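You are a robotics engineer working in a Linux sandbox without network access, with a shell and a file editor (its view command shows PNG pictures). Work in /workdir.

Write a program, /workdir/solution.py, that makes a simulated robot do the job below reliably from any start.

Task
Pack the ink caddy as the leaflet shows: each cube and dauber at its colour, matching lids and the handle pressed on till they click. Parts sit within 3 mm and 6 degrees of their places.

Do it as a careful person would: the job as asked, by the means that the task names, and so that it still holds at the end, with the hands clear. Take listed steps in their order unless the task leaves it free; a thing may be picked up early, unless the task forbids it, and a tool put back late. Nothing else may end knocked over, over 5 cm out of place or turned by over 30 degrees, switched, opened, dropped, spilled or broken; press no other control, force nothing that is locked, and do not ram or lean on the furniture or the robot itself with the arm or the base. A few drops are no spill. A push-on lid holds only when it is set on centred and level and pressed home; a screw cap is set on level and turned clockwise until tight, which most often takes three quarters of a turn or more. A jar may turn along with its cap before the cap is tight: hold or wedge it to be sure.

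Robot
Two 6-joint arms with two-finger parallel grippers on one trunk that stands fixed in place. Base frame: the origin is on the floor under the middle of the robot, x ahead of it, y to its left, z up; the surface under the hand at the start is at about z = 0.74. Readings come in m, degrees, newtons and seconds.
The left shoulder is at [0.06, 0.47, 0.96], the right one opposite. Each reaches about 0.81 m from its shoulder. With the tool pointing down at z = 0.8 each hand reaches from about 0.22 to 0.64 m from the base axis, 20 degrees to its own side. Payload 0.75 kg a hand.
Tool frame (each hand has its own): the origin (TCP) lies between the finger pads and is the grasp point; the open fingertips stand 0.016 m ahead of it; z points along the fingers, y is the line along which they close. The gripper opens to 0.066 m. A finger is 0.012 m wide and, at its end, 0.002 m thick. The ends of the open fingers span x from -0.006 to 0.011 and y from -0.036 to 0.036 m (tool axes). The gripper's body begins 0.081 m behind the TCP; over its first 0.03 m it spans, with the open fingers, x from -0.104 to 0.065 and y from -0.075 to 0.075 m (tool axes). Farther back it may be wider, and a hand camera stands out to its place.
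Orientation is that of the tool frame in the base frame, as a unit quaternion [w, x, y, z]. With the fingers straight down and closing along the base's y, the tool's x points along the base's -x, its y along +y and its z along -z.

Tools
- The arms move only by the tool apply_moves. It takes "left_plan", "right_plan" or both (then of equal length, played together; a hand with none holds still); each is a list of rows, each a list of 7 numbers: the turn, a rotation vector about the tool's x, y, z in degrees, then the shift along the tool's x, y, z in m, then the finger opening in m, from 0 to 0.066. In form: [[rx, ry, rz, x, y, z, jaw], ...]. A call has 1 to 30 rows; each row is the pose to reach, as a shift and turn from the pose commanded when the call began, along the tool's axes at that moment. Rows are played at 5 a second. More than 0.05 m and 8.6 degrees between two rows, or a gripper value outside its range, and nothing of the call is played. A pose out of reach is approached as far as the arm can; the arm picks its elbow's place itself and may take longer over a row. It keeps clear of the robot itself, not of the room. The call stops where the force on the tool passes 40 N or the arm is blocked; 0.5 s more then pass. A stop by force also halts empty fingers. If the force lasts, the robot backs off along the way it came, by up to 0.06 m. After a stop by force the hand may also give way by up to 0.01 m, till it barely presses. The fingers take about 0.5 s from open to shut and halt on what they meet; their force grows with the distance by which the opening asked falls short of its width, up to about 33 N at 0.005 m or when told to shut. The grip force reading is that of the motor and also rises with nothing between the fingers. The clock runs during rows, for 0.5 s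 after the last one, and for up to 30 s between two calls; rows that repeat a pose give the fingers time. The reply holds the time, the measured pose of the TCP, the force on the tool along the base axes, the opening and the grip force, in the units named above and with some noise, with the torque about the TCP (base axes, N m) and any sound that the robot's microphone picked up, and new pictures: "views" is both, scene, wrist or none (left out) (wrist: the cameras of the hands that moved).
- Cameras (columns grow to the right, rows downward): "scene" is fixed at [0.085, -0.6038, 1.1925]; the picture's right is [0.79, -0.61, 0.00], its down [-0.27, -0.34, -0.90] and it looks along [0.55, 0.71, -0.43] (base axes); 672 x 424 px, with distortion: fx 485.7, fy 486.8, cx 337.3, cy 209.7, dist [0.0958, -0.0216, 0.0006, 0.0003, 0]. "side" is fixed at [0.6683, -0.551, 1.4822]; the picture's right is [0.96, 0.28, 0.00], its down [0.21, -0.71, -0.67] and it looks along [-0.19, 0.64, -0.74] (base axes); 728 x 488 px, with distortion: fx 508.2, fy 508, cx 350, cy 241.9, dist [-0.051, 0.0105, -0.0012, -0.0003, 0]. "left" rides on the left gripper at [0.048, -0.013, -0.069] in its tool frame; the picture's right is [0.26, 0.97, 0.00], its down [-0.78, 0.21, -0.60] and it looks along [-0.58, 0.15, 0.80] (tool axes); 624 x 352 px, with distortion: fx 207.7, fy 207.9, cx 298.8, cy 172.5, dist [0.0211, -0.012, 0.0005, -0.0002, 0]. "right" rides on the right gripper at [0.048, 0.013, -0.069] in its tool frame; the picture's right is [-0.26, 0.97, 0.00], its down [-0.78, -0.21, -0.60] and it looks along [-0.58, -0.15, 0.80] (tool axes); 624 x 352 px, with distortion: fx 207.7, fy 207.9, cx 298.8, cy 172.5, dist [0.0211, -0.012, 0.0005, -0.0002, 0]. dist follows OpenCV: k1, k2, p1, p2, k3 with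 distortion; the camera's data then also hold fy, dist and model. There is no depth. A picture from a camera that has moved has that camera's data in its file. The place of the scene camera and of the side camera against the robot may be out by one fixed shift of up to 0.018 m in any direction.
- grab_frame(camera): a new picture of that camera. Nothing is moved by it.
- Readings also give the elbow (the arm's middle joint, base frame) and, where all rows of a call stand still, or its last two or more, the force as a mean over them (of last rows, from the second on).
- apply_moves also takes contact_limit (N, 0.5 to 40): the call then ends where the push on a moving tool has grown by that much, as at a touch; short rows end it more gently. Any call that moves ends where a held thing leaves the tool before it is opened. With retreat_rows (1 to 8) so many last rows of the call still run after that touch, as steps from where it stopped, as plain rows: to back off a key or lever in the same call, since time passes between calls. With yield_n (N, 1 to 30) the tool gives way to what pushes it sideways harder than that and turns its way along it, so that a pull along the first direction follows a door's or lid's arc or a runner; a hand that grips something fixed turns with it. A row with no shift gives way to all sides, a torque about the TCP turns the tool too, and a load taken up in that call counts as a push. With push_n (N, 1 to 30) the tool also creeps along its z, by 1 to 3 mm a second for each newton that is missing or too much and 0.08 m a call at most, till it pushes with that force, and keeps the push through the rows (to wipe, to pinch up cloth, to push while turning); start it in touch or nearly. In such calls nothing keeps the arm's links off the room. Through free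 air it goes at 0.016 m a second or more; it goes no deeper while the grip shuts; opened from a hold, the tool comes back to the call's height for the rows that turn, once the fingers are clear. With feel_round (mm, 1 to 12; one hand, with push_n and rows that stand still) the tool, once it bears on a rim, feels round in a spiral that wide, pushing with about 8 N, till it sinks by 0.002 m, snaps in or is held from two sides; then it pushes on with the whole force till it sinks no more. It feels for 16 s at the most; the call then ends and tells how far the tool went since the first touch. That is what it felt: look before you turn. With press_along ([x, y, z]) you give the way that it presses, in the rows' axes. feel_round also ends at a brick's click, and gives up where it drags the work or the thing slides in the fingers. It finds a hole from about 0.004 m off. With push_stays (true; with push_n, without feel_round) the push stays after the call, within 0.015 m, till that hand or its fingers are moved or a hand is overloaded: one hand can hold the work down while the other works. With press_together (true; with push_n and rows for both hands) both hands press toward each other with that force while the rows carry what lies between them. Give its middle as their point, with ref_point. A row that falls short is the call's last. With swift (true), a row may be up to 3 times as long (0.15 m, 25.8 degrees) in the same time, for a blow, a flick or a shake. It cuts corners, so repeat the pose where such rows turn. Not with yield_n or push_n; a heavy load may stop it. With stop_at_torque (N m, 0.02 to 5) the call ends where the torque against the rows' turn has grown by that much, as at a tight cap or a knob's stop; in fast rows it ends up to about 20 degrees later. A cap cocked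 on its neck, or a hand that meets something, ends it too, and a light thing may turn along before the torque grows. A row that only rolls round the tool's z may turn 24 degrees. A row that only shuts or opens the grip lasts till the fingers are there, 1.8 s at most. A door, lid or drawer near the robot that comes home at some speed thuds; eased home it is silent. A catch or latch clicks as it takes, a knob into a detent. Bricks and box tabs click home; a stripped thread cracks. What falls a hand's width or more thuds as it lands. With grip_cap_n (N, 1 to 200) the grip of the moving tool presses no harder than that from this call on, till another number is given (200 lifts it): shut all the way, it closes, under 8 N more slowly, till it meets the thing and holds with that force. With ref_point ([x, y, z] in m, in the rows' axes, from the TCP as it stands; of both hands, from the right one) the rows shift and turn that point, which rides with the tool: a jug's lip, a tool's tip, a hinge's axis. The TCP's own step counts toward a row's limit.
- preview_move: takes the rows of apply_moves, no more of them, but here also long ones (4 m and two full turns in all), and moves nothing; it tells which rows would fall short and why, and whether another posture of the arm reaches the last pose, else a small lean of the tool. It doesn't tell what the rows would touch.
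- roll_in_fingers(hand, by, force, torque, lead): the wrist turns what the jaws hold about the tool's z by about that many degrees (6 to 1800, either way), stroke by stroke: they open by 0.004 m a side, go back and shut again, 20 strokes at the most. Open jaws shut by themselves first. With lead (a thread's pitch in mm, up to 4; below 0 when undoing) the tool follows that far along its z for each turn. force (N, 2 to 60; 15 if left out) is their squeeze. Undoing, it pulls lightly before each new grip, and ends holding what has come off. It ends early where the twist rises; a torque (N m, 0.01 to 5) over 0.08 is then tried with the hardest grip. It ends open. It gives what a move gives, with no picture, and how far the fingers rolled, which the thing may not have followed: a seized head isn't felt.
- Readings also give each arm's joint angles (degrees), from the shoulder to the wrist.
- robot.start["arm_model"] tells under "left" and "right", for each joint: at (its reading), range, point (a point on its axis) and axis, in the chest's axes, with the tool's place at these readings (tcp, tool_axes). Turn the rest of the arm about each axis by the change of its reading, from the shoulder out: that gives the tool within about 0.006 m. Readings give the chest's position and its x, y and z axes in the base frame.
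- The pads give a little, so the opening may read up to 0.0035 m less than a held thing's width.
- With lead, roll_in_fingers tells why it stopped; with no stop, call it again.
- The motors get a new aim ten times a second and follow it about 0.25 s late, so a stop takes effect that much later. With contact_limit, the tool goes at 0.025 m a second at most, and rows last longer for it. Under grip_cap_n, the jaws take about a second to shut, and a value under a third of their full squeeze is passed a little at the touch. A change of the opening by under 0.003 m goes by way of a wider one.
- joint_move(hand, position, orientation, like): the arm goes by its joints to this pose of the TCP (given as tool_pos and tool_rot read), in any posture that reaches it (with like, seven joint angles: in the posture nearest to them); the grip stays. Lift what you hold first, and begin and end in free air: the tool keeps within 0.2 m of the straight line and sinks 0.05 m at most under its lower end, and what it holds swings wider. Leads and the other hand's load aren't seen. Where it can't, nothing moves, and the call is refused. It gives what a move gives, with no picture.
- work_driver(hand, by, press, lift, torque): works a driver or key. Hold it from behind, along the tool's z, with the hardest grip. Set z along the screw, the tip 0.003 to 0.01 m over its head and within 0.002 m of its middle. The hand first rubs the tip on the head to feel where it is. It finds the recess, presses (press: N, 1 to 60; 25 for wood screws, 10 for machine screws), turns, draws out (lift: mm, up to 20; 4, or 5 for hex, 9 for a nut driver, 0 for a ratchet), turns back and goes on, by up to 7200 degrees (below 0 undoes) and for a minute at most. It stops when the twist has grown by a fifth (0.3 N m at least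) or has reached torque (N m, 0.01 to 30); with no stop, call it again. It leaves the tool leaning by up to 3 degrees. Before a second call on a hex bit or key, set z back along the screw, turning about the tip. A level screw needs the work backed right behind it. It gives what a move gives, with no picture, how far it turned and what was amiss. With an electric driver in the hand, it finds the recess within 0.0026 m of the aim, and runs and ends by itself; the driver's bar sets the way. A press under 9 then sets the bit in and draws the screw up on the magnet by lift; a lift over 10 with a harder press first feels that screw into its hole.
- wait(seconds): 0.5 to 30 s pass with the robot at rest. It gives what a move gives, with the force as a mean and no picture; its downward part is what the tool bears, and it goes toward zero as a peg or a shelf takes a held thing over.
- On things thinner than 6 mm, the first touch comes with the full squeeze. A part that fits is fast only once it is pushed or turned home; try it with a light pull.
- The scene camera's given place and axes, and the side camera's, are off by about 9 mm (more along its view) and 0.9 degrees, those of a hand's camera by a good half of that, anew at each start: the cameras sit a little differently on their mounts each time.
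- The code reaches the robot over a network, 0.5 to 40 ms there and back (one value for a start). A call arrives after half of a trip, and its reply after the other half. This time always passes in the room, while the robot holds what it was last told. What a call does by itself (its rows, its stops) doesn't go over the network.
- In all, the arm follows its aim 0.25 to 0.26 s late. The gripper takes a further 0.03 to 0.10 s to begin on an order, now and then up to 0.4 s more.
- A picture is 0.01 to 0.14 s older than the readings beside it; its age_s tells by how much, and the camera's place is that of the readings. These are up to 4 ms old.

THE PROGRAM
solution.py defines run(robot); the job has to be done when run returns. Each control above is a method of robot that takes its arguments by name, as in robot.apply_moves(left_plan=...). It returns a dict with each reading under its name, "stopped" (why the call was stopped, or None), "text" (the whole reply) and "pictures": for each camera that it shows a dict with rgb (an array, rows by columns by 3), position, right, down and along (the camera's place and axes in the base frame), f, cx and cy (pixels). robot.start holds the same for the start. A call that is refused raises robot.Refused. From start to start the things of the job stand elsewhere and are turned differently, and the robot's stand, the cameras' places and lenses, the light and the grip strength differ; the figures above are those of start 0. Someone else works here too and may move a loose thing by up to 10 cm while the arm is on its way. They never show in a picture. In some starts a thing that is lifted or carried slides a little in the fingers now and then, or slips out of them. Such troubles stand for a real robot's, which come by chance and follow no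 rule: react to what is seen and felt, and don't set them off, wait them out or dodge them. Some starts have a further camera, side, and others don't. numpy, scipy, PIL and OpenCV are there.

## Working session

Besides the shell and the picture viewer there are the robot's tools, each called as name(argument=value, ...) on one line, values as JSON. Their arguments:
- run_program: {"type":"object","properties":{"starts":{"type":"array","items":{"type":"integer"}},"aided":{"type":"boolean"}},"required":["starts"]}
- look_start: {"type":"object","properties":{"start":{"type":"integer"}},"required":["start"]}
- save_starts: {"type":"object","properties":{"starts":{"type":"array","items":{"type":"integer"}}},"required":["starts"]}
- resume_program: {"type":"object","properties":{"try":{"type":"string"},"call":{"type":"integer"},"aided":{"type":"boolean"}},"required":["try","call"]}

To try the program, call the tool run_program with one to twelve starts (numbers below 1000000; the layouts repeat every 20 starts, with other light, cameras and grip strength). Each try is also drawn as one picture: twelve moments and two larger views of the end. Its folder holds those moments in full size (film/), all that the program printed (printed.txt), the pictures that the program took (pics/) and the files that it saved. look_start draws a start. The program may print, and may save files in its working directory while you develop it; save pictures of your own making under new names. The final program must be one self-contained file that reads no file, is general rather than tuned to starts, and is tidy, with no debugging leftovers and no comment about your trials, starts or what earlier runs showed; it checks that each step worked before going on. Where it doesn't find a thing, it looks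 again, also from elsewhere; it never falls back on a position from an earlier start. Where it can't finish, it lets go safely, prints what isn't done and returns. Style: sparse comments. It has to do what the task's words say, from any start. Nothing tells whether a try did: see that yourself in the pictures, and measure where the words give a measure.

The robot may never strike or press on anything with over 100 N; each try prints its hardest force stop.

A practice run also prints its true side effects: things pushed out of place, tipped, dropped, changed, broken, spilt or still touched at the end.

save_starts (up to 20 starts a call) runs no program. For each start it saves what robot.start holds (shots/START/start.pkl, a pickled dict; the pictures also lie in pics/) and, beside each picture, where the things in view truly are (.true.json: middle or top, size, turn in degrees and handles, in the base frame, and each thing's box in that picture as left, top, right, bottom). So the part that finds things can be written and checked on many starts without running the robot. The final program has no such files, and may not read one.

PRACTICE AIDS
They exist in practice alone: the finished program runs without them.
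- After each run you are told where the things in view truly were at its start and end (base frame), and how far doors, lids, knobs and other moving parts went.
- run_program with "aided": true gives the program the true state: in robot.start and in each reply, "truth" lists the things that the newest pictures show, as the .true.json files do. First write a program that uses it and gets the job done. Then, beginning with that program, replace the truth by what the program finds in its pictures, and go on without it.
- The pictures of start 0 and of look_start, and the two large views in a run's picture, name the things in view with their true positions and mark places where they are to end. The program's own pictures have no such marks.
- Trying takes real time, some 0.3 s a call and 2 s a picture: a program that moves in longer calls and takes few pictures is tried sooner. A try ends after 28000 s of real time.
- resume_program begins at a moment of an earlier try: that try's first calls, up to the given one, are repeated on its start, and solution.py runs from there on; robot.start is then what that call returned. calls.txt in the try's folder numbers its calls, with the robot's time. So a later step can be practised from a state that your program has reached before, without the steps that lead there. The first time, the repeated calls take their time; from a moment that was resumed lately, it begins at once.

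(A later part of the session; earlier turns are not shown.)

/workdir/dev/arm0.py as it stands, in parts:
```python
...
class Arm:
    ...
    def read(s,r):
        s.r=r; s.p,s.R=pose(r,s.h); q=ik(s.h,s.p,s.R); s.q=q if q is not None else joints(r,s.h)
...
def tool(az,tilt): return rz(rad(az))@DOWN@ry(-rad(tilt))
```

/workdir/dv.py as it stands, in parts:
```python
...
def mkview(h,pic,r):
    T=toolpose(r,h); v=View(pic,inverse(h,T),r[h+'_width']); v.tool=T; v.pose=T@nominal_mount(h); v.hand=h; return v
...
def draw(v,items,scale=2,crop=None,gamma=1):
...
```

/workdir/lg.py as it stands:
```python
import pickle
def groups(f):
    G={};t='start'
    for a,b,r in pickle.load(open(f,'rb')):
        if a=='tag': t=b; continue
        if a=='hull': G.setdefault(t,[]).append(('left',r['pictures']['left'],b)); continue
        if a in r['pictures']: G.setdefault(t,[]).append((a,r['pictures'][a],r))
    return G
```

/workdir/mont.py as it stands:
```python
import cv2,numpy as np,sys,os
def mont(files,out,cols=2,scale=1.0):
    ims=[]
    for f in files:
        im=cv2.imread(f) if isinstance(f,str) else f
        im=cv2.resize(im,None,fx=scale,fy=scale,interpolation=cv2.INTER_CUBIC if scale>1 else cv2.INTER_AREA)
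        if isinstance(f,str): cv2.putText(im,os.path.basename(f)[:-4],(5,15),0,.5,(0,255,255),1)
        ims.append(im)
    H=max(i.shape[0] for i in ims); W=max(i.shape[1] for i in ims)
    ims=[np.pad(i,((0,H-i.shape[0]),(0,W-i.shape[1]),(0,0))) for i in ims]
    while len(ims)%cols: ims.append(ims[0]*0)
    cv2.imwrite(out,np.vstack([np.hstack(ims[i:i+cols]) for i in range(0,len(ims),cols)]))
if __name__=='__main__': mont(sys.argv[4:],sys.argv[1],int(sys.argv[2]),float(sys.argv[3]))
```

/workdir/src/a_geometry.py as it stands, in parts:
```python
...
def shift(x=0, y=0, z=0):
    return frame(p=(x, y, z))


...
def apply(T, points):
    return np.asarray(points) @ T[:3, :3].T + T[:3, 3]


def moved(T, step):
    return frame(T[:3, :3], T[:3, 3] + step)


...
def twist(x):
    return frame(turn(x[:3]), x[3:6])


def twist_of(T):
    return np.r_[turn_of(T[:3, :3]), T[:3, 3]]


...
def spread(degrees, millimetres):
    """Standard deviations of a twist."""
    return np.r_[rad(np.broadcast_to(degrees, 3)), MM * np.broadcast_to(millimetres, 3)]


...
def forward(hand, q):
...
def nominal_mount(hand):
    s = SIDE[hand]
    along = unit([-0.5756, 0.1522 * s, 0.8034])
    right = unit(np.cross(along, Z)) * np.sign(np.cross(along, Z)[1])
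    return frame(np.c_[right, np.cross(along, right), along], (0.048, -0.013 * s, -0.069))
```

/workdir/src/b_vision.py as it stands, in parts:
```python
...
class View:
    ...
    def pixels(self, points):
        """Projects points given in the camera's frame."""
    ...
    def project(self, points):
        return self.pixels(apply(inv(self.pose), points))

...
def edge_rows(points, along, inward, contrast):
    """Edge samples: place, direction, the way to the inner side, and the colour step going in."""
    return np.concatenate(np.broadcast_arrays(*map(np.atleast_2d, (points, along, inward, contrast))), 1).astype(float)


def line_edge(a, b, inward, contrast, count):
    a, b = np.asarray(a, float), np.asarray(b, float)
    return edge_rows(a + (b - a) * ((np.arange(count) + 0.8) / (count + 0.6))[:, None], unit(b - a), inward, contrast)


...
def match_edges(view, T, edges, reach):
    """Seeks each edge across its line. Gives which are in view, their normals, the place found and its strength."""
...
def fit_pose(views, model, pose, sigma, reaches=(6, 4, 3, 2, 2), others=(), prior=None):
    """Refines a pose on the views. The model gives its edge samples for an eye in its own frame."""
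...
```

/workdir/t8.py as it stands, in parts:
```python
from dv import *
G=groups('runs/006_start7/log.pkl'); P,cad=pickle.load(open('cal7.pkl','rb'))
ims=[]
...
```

View /workdir/v/f.png

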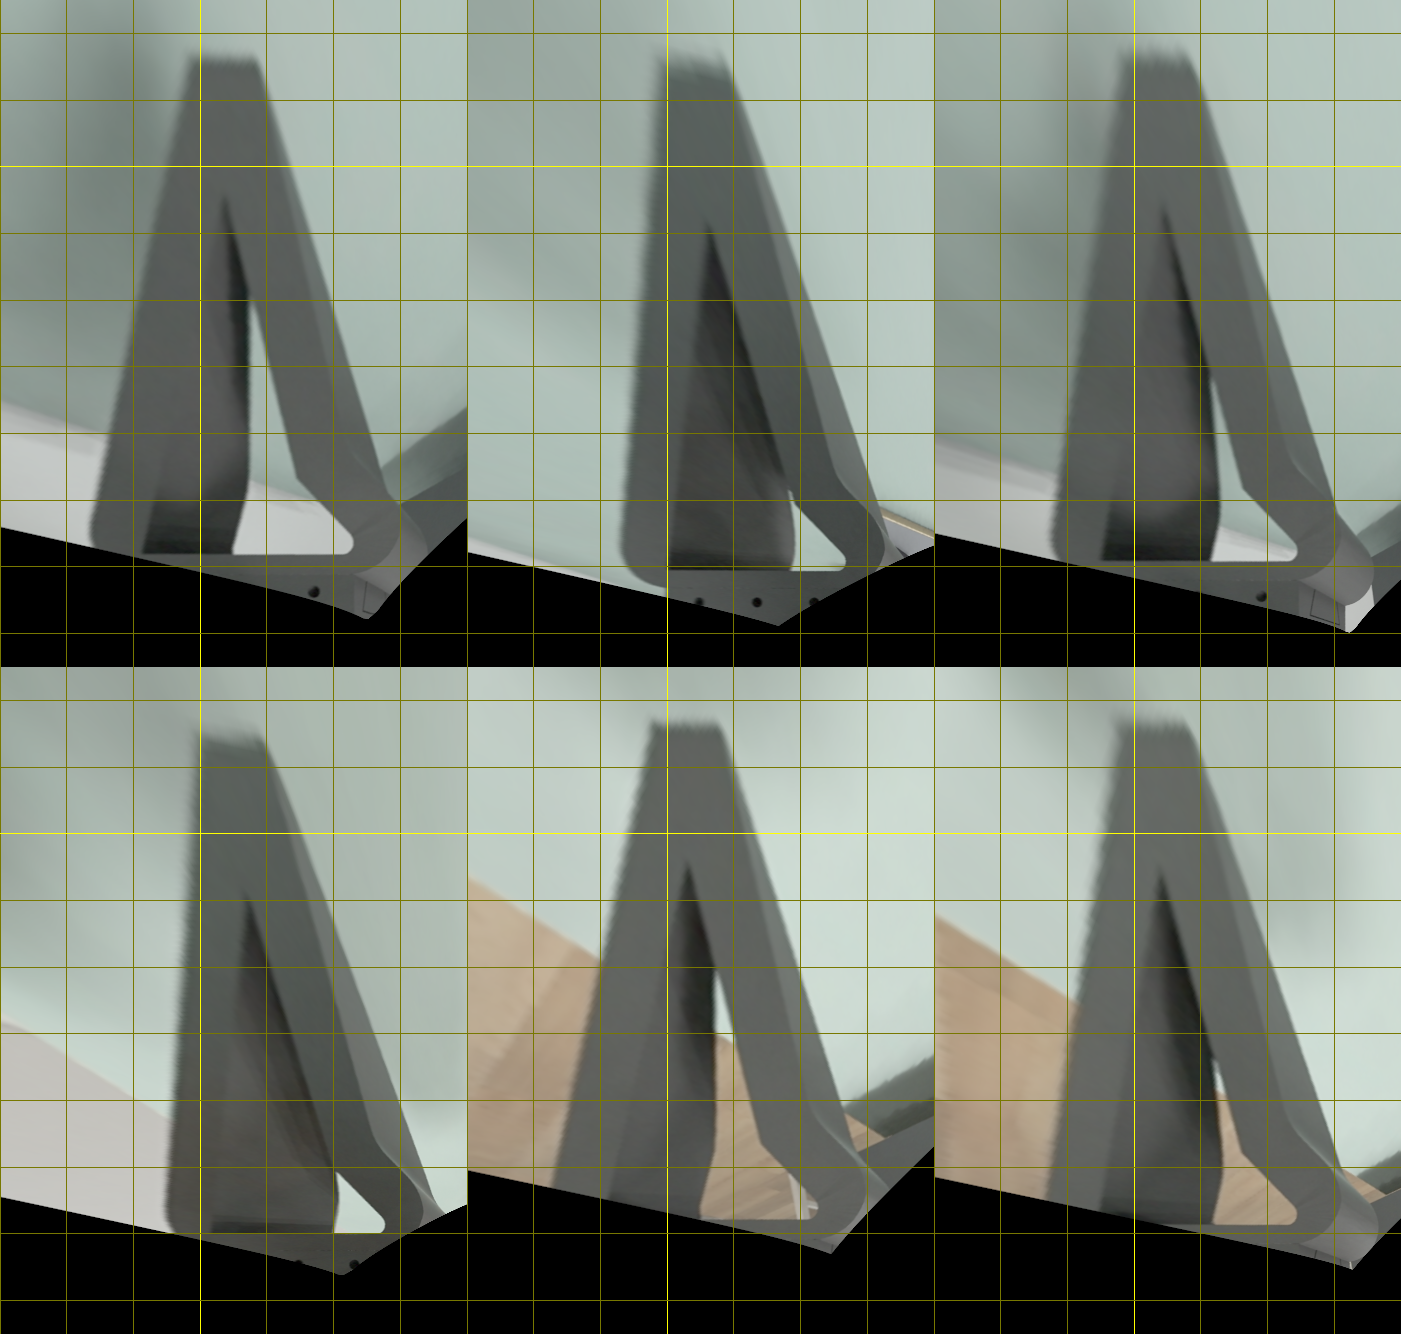

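```bash
cd /workdir && cat > t9.py <<'E'
from dv import *
G=groups('runs/006_start7/log.pkl'); P,cad=pickle.load(open('cal7.pkl','rb'))
def fedges(p,w):
    xa,xb,zt,y0,t,xc,yc,xd,yd=p*MM; rows=[]
    for s in(1,-1):
        f=lambda x,y,z: np.array([x,s*(w/2+y),z])
        A,B,Bo,C,D=f(xa,y0,zt),f(xb,y0,zt),f(xb,y0+t,zt),f(xc,yc,-.045),f(xd,yd,-.025)
        rows+=[line_edge(A,C,[1,s,0],DARK,24),line_edge(Bo,D,[-1,-s,0],DARK,14),line_edge(A+.001*X,B-.001*X,-Z,DARK,3)*1,edge_rows((B+Bo)/2,Y,-Z,DARK)]
    return np.vstack(rows)
views=[mkview(*g) for h in SIDE for g in G['fingers'+h][:3]]
p=np.array([-2,8.5,16,0,2,-13,2,18,14.])
x=np.r_[p,np.zeros(12)]
def mounts(x): return {h:P[h][1]@twist(x[9+6*i:15+6*i]*spread(1,1)) for i,h in enumerate(SIDE)}
for reach in (14,10,8,5,3,2,2):
    M=mounts(x); data=[]
    for v in views:
        seen,n,found,st=match_edges(v,inv(M[v.hand]),fedges(x[:9],v.opening),reach); data.append((st>4,n,found))
    def res(x):
        M=mounts(x); r=[]
        for v,(ok,n,found) in zip(views,data):
            at=v.pixels(apply(inv(M[v.hand]),fedges(x[:9],v.opening)[:,:3])); r.append(((found-at)*n).sum(1)[ok]/.3)
        return np.r_[np.concatenate(r),x[9:]/np.tile([.7,.7,.7,.4,.4,.4],2),(x[2]-16)/.3,(x[:9]-p)/10]
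    s=least_squares(res,x,loss='cauchy',f_scale=reach/2); x=s.x
    print(x[:9],x[9:],np.median(abs(s.fun))*.3)
M=mounts(x); ims=[]
for v in views:
    v.pose=M[v.hand]; ims.append(draw(v,[(lambda e:fedges(x[:9],v.opening),np.eye(4))],2,(80,352,100,500),.6))
mont(ims,'v/f.png',2,1)
pickle.dump(M,open('m7.pkl','wb'))
E
python3 t9.py
```

```text
[ -1.47   8.53  16.17   0.     1.84 -22.19   5.63  17.15  18.32] [ 0.02  0.19 -0.05 -0.23  0.17 -0.43  0.04 -0.33  0.44  0.11 -0.14  0.2 ] 0.12981858574694993
[ -1.67   8.31  16.12   0.     1.83 -23.53   6.14  16.56  20.  ] [-0.09  0.08 -0.03 -0.08  0.21 -0.4  -0.09 -0.24  0.44 -0.03 -0.11  0.2 ] 0.1412331036044651
[ -1.61   8.39  16.11  -0.     1.8  -23.53   6.16  16.55  20.28] [-0.04  0.09 -0.03 -0.09  0.24 -0.42 -0.07 -0.26  0.44  0.   -0.14  0.2 ] 0.12572104721055422
[ -1.66   8.32  16.13   0.01   1.84 -23.42   6.11  16.6   20.02] [-0.05  0.07 -0.05 -0.06  0.27 -0.46 -0.1  -0.25  0.46 -0.01 -0.14  0.18] 0.1282311737405796
[ -1.54   8.45  16.09   0.     1.8  -23.46   6.15  16.57  20.34] [-0.01  0.1  -0.03 -0.08  0.25 -0.5  -0.05 -0.27  0.44 -0.01 -0.15  0.15] 0.12702029326735836
[ -1.52   8.47  16.08   0.01   1.83 -23.34   6.12  16.72  19.93] [ 0.    0.1  -0.04 -0.07  0.27 -0.58 -0.04 -0.26  0.47 -0.03 -0.13  0.06] 0.12360180645206494
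[ -1.48   8.5   16.06  -0.     1.8  -23.4    6.15  16.64  20.28] [ 0.    0.11 -0.02 -0.09  0.25 -0.57 -0.04 -0.26  0.45 -0.04 -0.15  0.09] 0.12475756854390412
```

View /workdir/v/f.png

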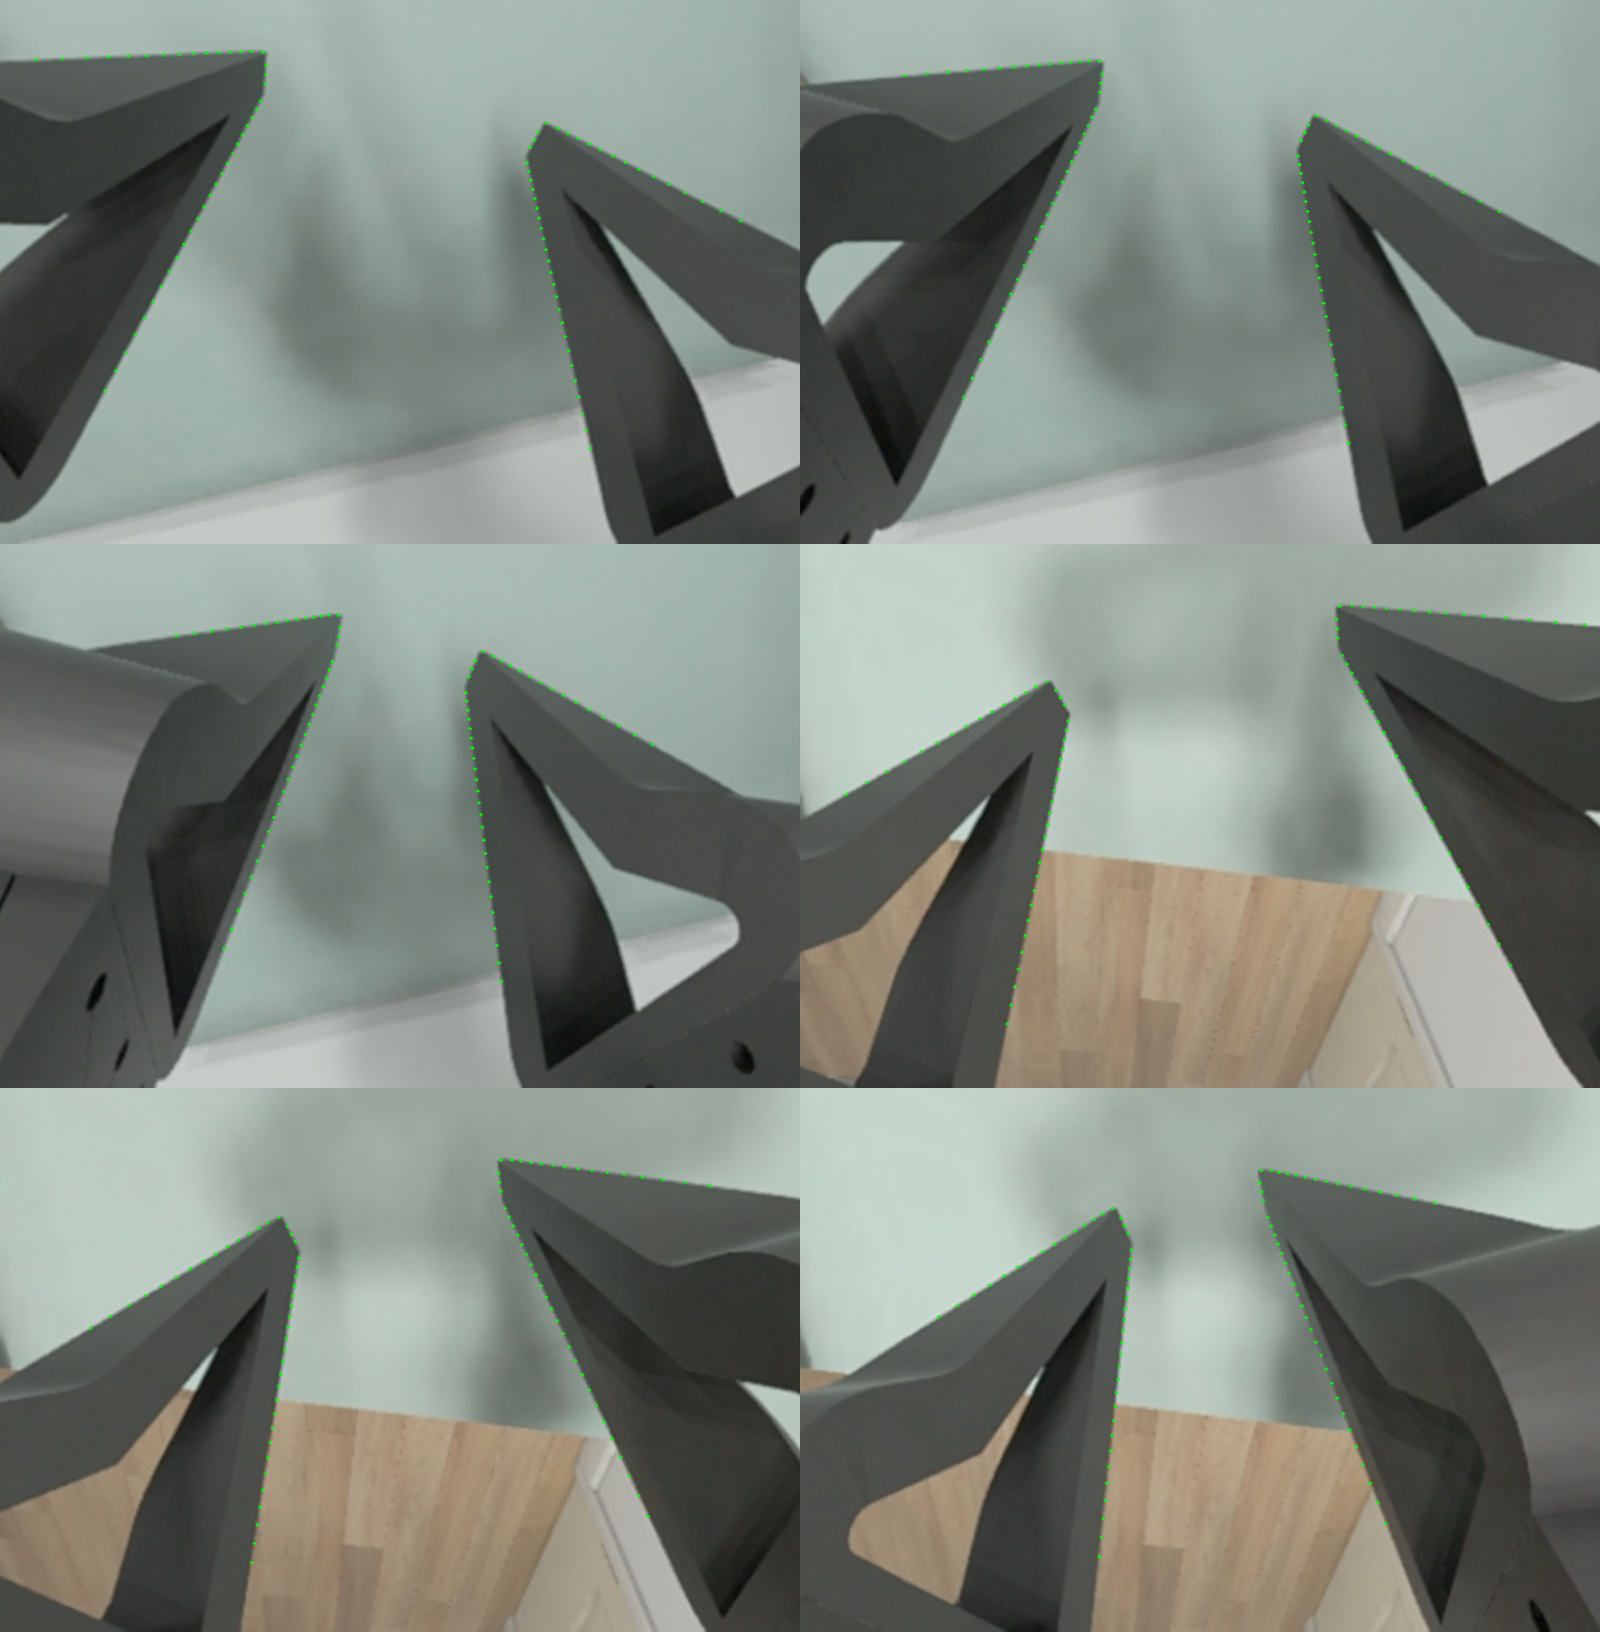

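```bash
cd /workdir && cat > src/d_hand.py <<'E'
# ---------------------------------------------------------------- the gripper

OPEN = 0.066
TIP = np.array([3.5, 0, 16]) * MM
WEDGE = np.array([[-1.5, 0, 16], [8.5, 0, 16], [8.5, 1.8, 16], [-1.5, 1.8, 16], [-27, 7.2, -55], [19, 7, -46],
                  [21.5, 31.5, -50], [-27, 31.5, -55]]) * MM
KNUCKLE = np.array([[17 + 10.2 * np.cos(a), y, -54 + 10.2 * np.sin(a)]
                    for a in rad(range(0, 360, 20)) for y in (7, 31.5)]) * MM
ROOT = np.array([[x, y, z] for x, z in ((25, -58), (25, -76), (-25, -58), (-10, -76)) for y in (7, 31.5)]) * MM


def on_finger(points, side, opening):
    return (np.asarray(points) + Y * opening / 2) * [1, side, 1]


def finger_edges(opening):
    rows = []
    for side in (1, -1):
        far, near, outer, far_root, near_root = on_finger(np.r_[WEDGE[:3], [[-0.0234, 0.00615, -0.045],
                                                                           [0.01664, 0.0203, -0.025]]], side, opening)
        rows += [line_edge(far, far_root, [1, side, 0], DARK, 24), line_edge(outer, near_root, [-1, -side, 0], DARK, 14),
                 line_edge(far + MM * X, near - MM * X, -Z, DARK, 3)]
    return np.vstack(rows)


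def paint(view, points, margin):
    """Takes the outline of points, given in the camera's frame, out of the usable picture."""
    corners = np.clip(points[:, :2] / np.maximum(points[:, 2:], MM) * view.focal + view.middle, -5000, 5000)
    hull = cv2.convexHull(corners.round().astype(np.int32))
    cv2.fillConvexPoly(view.free, hull, 0)
    cv2.polylines(view.free, [hull], True, 0, 2 * margin + 1)


def hide_fingers(view, mount):
    for side in (1, -1):
        for piece, margin in ((WEDGE, 2), (KNUCKLE, 4), (ROOT, 6)):
            paint(view, apply(inv(mount), on_finger(piece, side, view.opening)), margin)


def fit_fingers(view, hand):
    """The tool's pose in the camera's frame, from the outline of the empty fingers."""
    edges, nominal = finger_edges(view.opening), inv(nominal_mount(hand))
    view.pose = np.eye(4)
    fits = [fit_pose([view], lambda eye: edges, moved(nominal, np.array(step) * 5 * MM), spread(0.6, 5),
                     (16, 12, 8, 5, 3, 2, 2), prior=nominal) for step in ((0, 0, 0), (1, 0, 0), (-1, 0, 0), (0, 1, 0), (0, -1, 0))]
    return max(fits, key=lambda fit: fit.count)


E
cat > t10.py <<'E'
from dv import *
G=groups('runs/006_start7/log.pkl'); M=pickle.load(open('m7.pkl','rb')); ims=[]
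for h,k in (('left',0),('left',2),('left',3),('left',4),('right',0),('right',2)):
    v=mkview(*G['fingers'+h][k]); hide_fingers(v,M[h]); im=(255*(v.rgb/255)**.6).astype(np.uint8)[:,:,::-1].copy()
    cv2.drawContours(im,cv2.findContours(v.free.astype(np.uint8),cv2.RETR_LIST,1)[0],-1,(0,0,255)); ims.append(im)
mont(ims,'v/f.png',2,1.2)
for s in range(20):
    r=pickle.load(open(f'shots/{s}/start.pkl','rb'))
    for h in SIDE:
        v=mkview(h,r['pictures'][h],r); t=time.time(); f=fit_fingers(v,h); m=inv(f.pose)
        print(s,h,round(f.share,2),(m[:3,3]-nominal_mount(h)[:3,3])*1e3,deg(twist_of(inv(nominal_mount(h))@m)[:3]),round(time.time()-t,2),np.sqrt(np.diag(np.linalg.inv(f.information+np.diag(spread(.6,5)**-2))))*[57,57,57,1e3,1e3,1e3] if s==0 else '')
E
python3 t10.py
```

```text
0 left 0.93 [ 3.09  0.91 -5.64] [-0.27  0.01  0.2 ] 0.15 [0.21 0.23 0.18 0.11 0.1  0.27]
0 right 0.95 [3.28 3.4  1.63] [-0.32  0.2   0.17] 0.16 [0.2  0.21 0.18 0.11 0.08 0.24]
1 left 0.95 [ 7.69 -0.19  2.76] [-0.53 -0.04  0.03] 0.17 
1 right 0.93 [ 1.23 -0.62 -3.12] [-0.4  -0.26  0.42] 0.15 
2 left 0.96 [ 1.97 -1.18 -6.85] [-0.75  0.27  0.16] 0.14 
2 right 0.93 [-0.21 -4.98 -8.07] [-0.15 -0.58 -0.44] 0.13 
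3 left 0.91 [ 1.24  1.99 -2.86] [ 0.03 -0.1  -0.37] 0.24 
3 right 0.96 [-0.15 -4.22 -6.05] [-0.37 -0.04  0.44] 0.13 
4 left 0.93 [-1.27  3.07 -5.69] [-0.14  0.11 -0.01] 0.14 
4 right 0.98 [-2.6  -1.07  0.26] [-0.08 -0.32  0.03] 0.12 
5 left 0.93 [ 3.73 -1.72 -8.25] [-0.01  0.09  0.21] 0.13 
5 right 0.93 [-1.3  -0.32 -0.76] [-0.03  0.03 -0.38] 0.14 
6 left 0.93 [-6.14 -0.26  3.19] [-0.67  0.29  0.12] 0.13 
6 right 0.96 [-1.22  9.59 -2.24] [-0.06 -0.18 -0.12] 0.13 
7 left 0.94 [-2.77 -0.56 -4.21] [-0.03  0.24  0.06] 0.13 
7 right 0.94 [-0.4   0.45 -0.86] [-0.45 -0.17  0.55] 0.13 
8 left 0.89 [-0.26  3.23 -0.82] [-0.11  0.36 -0.32] 0.15 
8 right 0.97 [ 1.83 -0.07 -3.37] [ 0.13 -0.19 -0.17] 0.13 
9 left 0.97 [-5.59 -3.06  4.54] [-0.56  0.   -0.14] 0.13 
9 right 0.93 [-0.1   4.44  0.18] [-0.32 -0.05 -0.21] 0.13 
10 left 0.96 [ 1.13  4.22 -3.19] [-0.11  0.29 -0.11] 0.13 
10 right 0.94 [-2.43 -0.54  4.07] [-0.07  0.11  0.11] 0.13 
11 left 0.94 [-6.03  3.65 10.35] [-0.48  0.2   0.03] 0.13 
11 right 0.97 [-5.88  1.19  7.08] [0.44 0.16 0.12] 0.14 
12 left 0.96 [ 1.57 -1.44 -6.05] [-0.38  0.04  0.19] 0.13 
12 right 0.97 [ 9.02  6.4  -4.43] [-0.08 -0.19  0.25] 0.13 
13 left 0.97 [-0.66  2.07  3.72] [-0.14  0.57 -0.19] 0.12 
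13 right 0.97 [-0.02 -3.61 -4.84] [-0.1  -0.14  0.27] 0.14 
14 left 0.95 [ 1.41 -1.11  0.29] [-0.05  0.31  0.  ] 0.13 
14 right 0.95 [-4.09 -2.08 -1.18] [-0.6  -0.05 -0.14] 0.13 
15 left 0.96 [-4.25  2.92  5.73] [-0.86  0.28  0.43] 0.12 
15 right 0.96 [-6.63 -1.22 -1.9 ] [-0.26 -0.52  0.53] 0.11 
16 left 0.92 [-8.69  0.66  5.34] [-0.13  0.24 -0.07] 0.14 
16 right 0.52 [-3.31 -3.64 -5.04] [-0.38  0.29  0.18] 0.13 
17 left 0.95 [ 8.19 -5.22  0.05] [-0.21  0.06 -0.61] 0.12 
17 right 0.94 [ 3.75  0.23 -6.14] [-0.05 -0.41  0.37] 0.11 
18 left 0.95 [-1.84  2.33 -5.05] [-0.29  0.32 -0.55] 0.12 
18 right 0.97 [-0.29  7.49  1.24] [-0.31  0.22  0.11] 0.13 
19 left 0.96 [ 6.46  5.45 -6.43] [-0.34  0.39 -0.19] 0.15 
19 right 0.95 [-0.86  0.64 -1.52] [-0.04  0.04 -0.24] 0.13 
```

View /workdir/v/f.png

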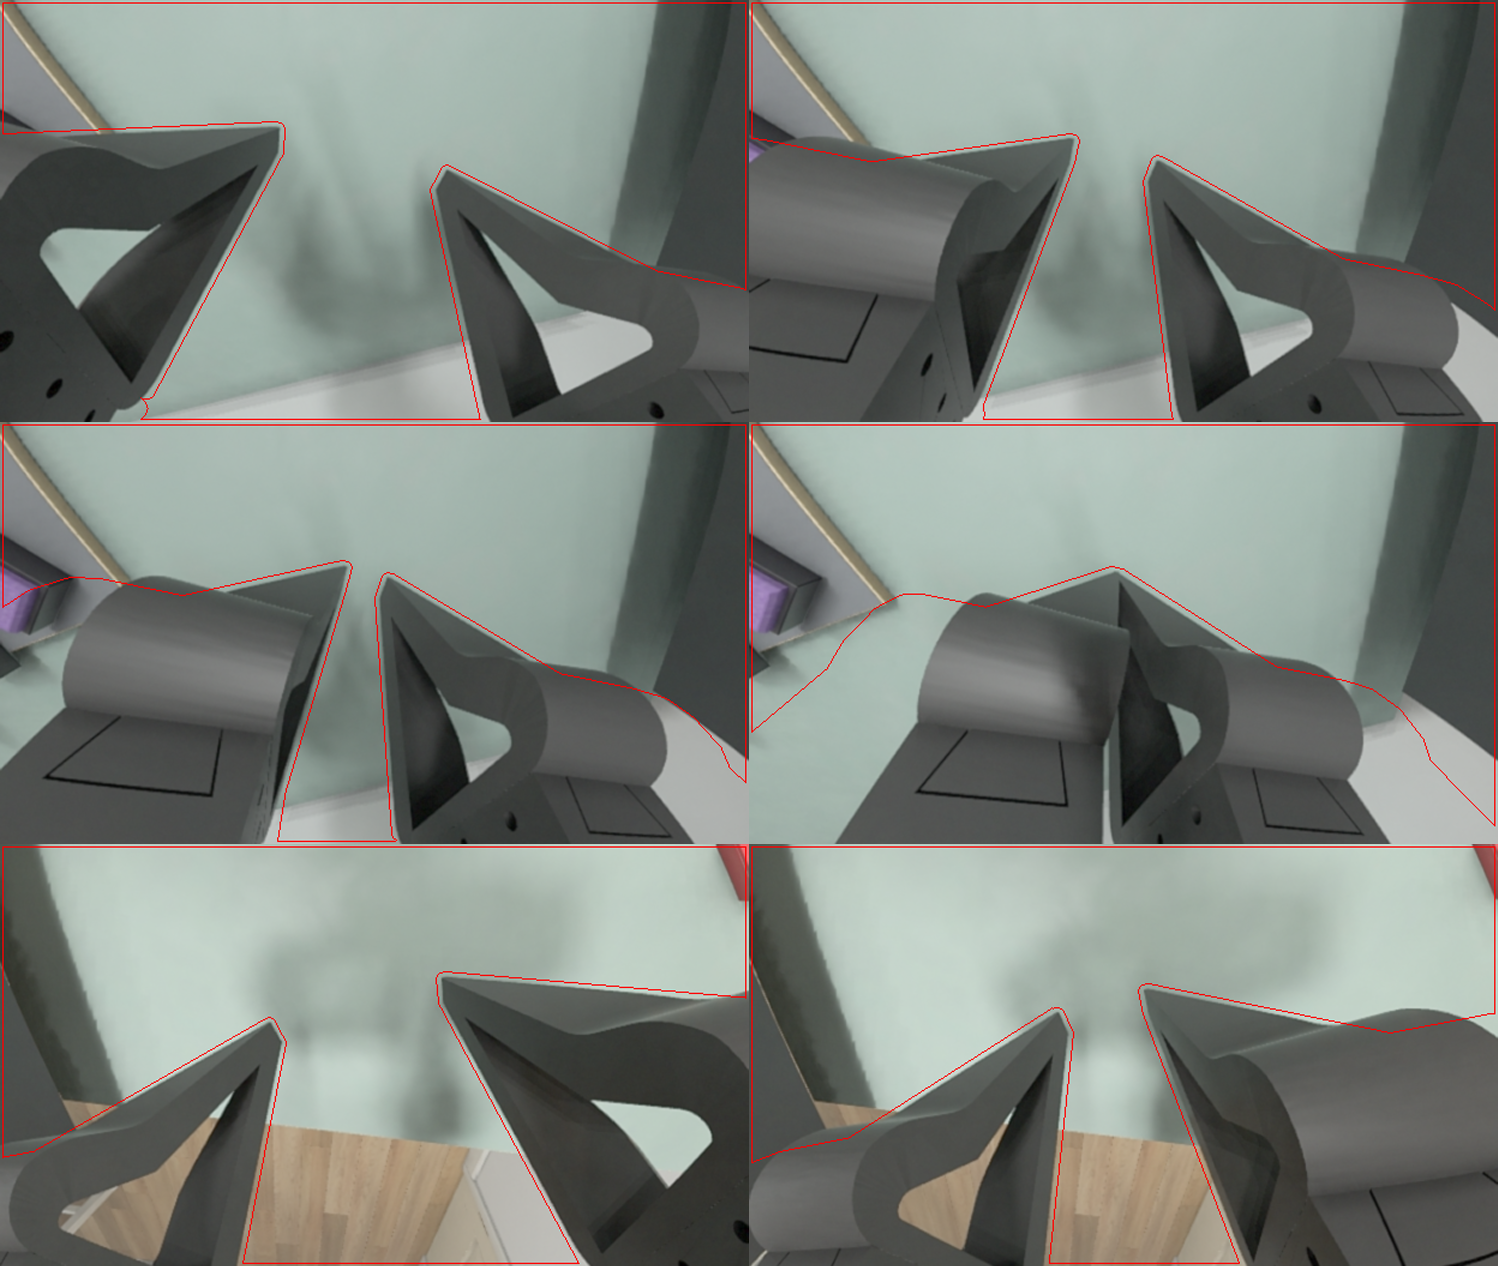

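```bash
cd /workdir && cat > t11.py <<'E'
from dv import *
from scipy.optimize import minimize
G=groups('runs/006_start7/log.pkl'); M=pickle.load(open('m7.pkl','rb')); ims=[]
vs=[mkview(*G['fingers'+h][k]) for h,k in (('left',0),('left',1),('left',2),('left',3),('left',4),('right',0),('right',2),('right',3),('right',4))]
D=[]
for v in vs:
    d=(v.rgb.max(2)<95); w=np.ones(d.shape)
    if v.hand=='left': w[:,500:]=0; w[:200,:45]=0
    else: w[:,:130]=0
    D.append((d,w))
def pieces(p):
    x,z,r,y0,y1,xr,xd=p
    K=np.array([[x+r*np.cos(a),y,z+r*np.sin(a)] for a in rad(range(0,360,20)) for y in (y0,y1)])*MM
    R=np.array([[a,y,b] for a,b in ((xr,z-4),(xr,-76),(-25,-58),(-10,-76)) for y in (y0,y1)])*MM
    W=WEDGE.copy(); W[6]=WEDGE[2]+(np.array([.01664,.0203,-.025])-WEDGE[2])*xd; W[7,1]=y1*MM
    return W,K,R
def cost(p):
    c=0
    for v,(d,w) in zip(vs,D):
        v.free[:]=1
        for s in(1,-1):
            for P in pieces(p): paint(v,apply(inv(M[v.hand]),on_finger(P,s,v.opening)),0)
        c+=(((v.free==0)!=d)*w)[60:].sum()
    return c
p=np.array([21,-55,9,6.5,23,27,1.2]); best=cost(p); rng=np.random.default_rng(0)
for i in range(2500):
    q=p+rng.normal(size=7)*[1,1,.7,.5,1,1,.05]*rng.choice([1,.3,.1]); c=cost(q)
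    if c<best: p,best=q,c
print(p,best,pieces(p)[0]*1e3); cost(p)
for v in vs[::2]:
    im=(255*(v.rgb/255)**.6).astype(np.uint8)[:,:,::-1].copy()
    cv2.drawContours(im,cv2.findContours(v.free.astype(np.uint8),cv2.RETR_LIST,1)[0],-1,(0,0,255)); ims.append(im)
r=pickle.load(open(f'shots/16/start.pkl','rb')); v=mkview('right',r['pictures']['right'],r); f=fit_fingers(v,'right'); ims.append(draw(v,[(lambda e:finger_edges(v.opening),f.pose)],1))
mont(ims,'v/f.png',2,1)
E
python3 t11.py
```

```text
[ 22.51 -52.27   7.44   6.82  24.52  22.71   1.14] 87690.0 [[ -1.5    0.    16.  ]
 [  8.5    0.    16.  ]
 [  8.5    1.8   16.  ]
 [ -1.5    1.8   16.  ]
 [-27.     7.2  -55.  ]
 [ 19.     7.   -46.  ]
 [ 17.82  22.97 -30.92]
 [-27.    24.52 -55.  ]]
```

View /workdir/v/f.png

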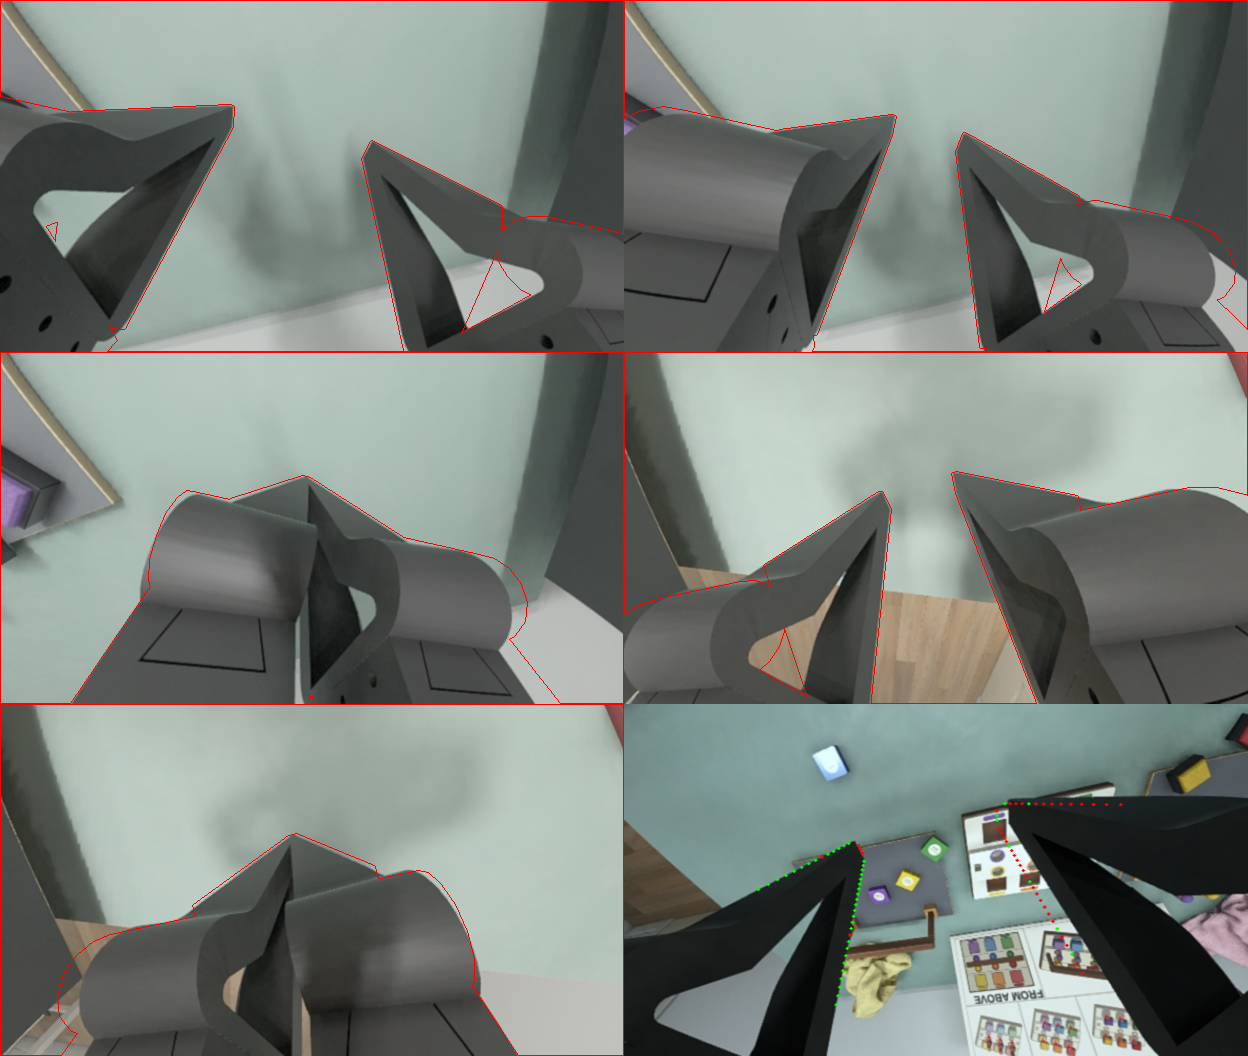

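```bash
cd /workdir && python3 - <<'E'
s=open('src/d_hand.py').read()
a=s.index('WEDGE =');b=s.index('def on_finger')
s=s[:a]+'''WEDGE = np.array([[-1.5, 0, 16], [8.5, 0, 16], [8.5, 1.8, 16], [-1.5, 1.8, 16], [-27, 7.2, -55], [19, 7, -50],
                  [19.5, 26.5, -39], [-27, 25, -55]]) * MM
KNUCKLE = np.array([[22.5 + 7.6 * np.cos(a), y, -52.3 + 7.6 * np.sin(a)]
                    for a in rad(range(0, 360, 20)) for y in (6.8, 24.5)]) * MM
ROOT = np.array([[x, y, z] for x, z in ((23, -50), (23, -76), (-25, -58), (-10, -76)) for y in (6.8, 24.5)]) * MM


'''+s[b:]
a=s.index('    fits = [fit_pose([view], lambda')
s=s[:a]+'''    best = Fit(nominal)
    for step in sorted(itertools.product((0, -8 * MM, 8 * MM), repeat=3), key=norm):
        fit = fit_pose([view], lambda eye: edges, nominal @ shift(*step), spread(0.6, 5), (16, 12, 8, 5, 3, 2, 2), prior=nominal)
        best = max(best, fit, key=lambda f: f.share)
        if best.share > 0.88:
            break
    return best


'''
open('src/d_hand.py','w').write(s)
E
cat > t12.py <<'E'
from dv import *
r=pickle.load(open(f'shots/16/start.pkl','rb')); v=mkview('right',r['pictures']['right'],r); f=fit_fingers(v,'right'); print(f.share,inv(f.pose)[:3,3]*1e3)
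G=groups('runs/006_start7/log.pkl'); P,cad=pickle.load(open('cal7.pkl','rb'))
def cv(g):
    v=mkview(*g); v.tool=forward(v.hand,v.q+P[v.hand][0]); v.pose=v.tool@P[v.hand][1]; hide_fingers(v,P[v.hand][1]); return v
if __name__=='__main__':
  ims=[]
  for tag,c in (('cube',(.402,.253,.75)),('lid',(.491,-.389,.745))):
    for g in G[tag][:4]:
        v=cv(g); u=v.project(np.array(c)).astype(int); im=np.pad(g[1]['rgb'][:,:,::-1],((80,80),(80,80),(0,0)))[u[1]:u[1]+160,u[0]:u[0]+160]
        ims.append((255*(im/255)**.7).astype(np.uint8))
  for g in G['dauber'][:4]:
        v=cv(g); u=v.project(np.array((.563,.267,.775))).astype(int); im=np.pad(g[1]['rgb'][:,:,::-1],((80,80),(80,80),(0,0)))[u[1]:u[1]+160,u[0]:u[0]+160]
        ims.append((255*(im/255)**.7).astype(np.uint8))
  mont(ims,'v/f.png',4,2.6)
E
python3 t12.py
```

```text
0.8994357629803793 [ 41.42   7.61 -66.94]Traceback (most recent call last):
  File "/workdir/t12.py", line 15, in <module>
    mont(ims,'v/f.png',4,2.6)
    ~~~~^^^^^^^^^^^^^^^^^^^^^
  File "/workdir/mont.py", line 6, in mont
    im=cv2.resize(im,None,fx=scale,fy=scale,interpolation=cv2.INTER_CUBIC if scale>1 else cv2.INTER_AREA)
cv2.error: OpenCV(4.12.0) /io/opencv/modules/imgproc/src/resize.cpp:4208: error: (-215:Assertion failed) !ssize.empty() in function 'resize'
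```

View /workdir/v/f.png

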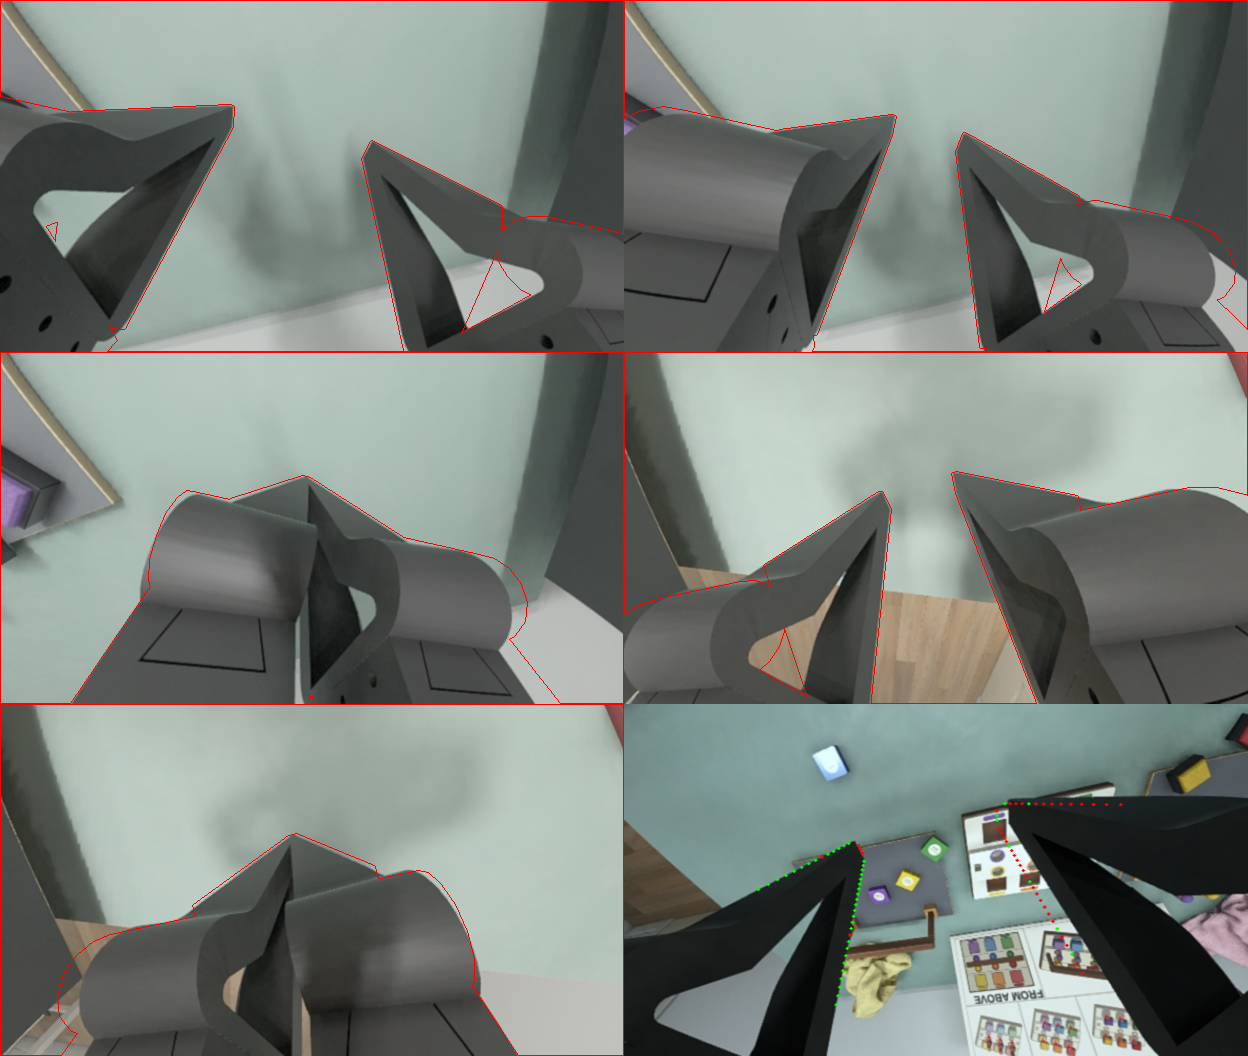

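```bash
cd /workdir && cat > t13.py <<'E'
from t12 import *
ims=[]
for tag,c in (('cube',(.402,.253,.75)),('lid',(.491,-.389,.745)),('dauber',(.563,.267,.775))):
    for g in G[tag][:4]:
        v=cv(g); print(tag,v.project(np.array(c)),v.tool[:3,3]); im=g[1]['rgb'][60:250,200:400,::-1]
        ims.append((255*(im/255)**.7).astype(np.uint8))
mont(ims,'v/f.png',4,2.1)
E
python3 t13.py
```

```text
0.8994357629803793 [ 41.42   7.61 -66.94]
cube [301.42 104.54] [0.41 0.25 0.8 ]
cube [309.14 121.  ] [0.39 0.24 0.78]
cube [323.49 158.38] [0.37 0.24 0.77]
cube [304.04 121.75] [0.4  0.25 0.78]
lid [291.14 110.92] [ 0.5  -0.39  0.79]
lid [296.28 117.58] [ 0.49 -0.39  0.78]
lid [321.14 144.07] [ 0.46 -0.4   0.77]
lid [286.08 119.31] [ 0.49 -0.39  0.78]
dauber [299.69 123.58] [0.55 0.27 0.81]
dauber [312.89 147.32] [0.53 0.26 0.8 ]
dauber [299.24  96.83] [0.57 0.27 0.82]
dauber [295.95 -16.45] [0.61 0.28 0.85]
```

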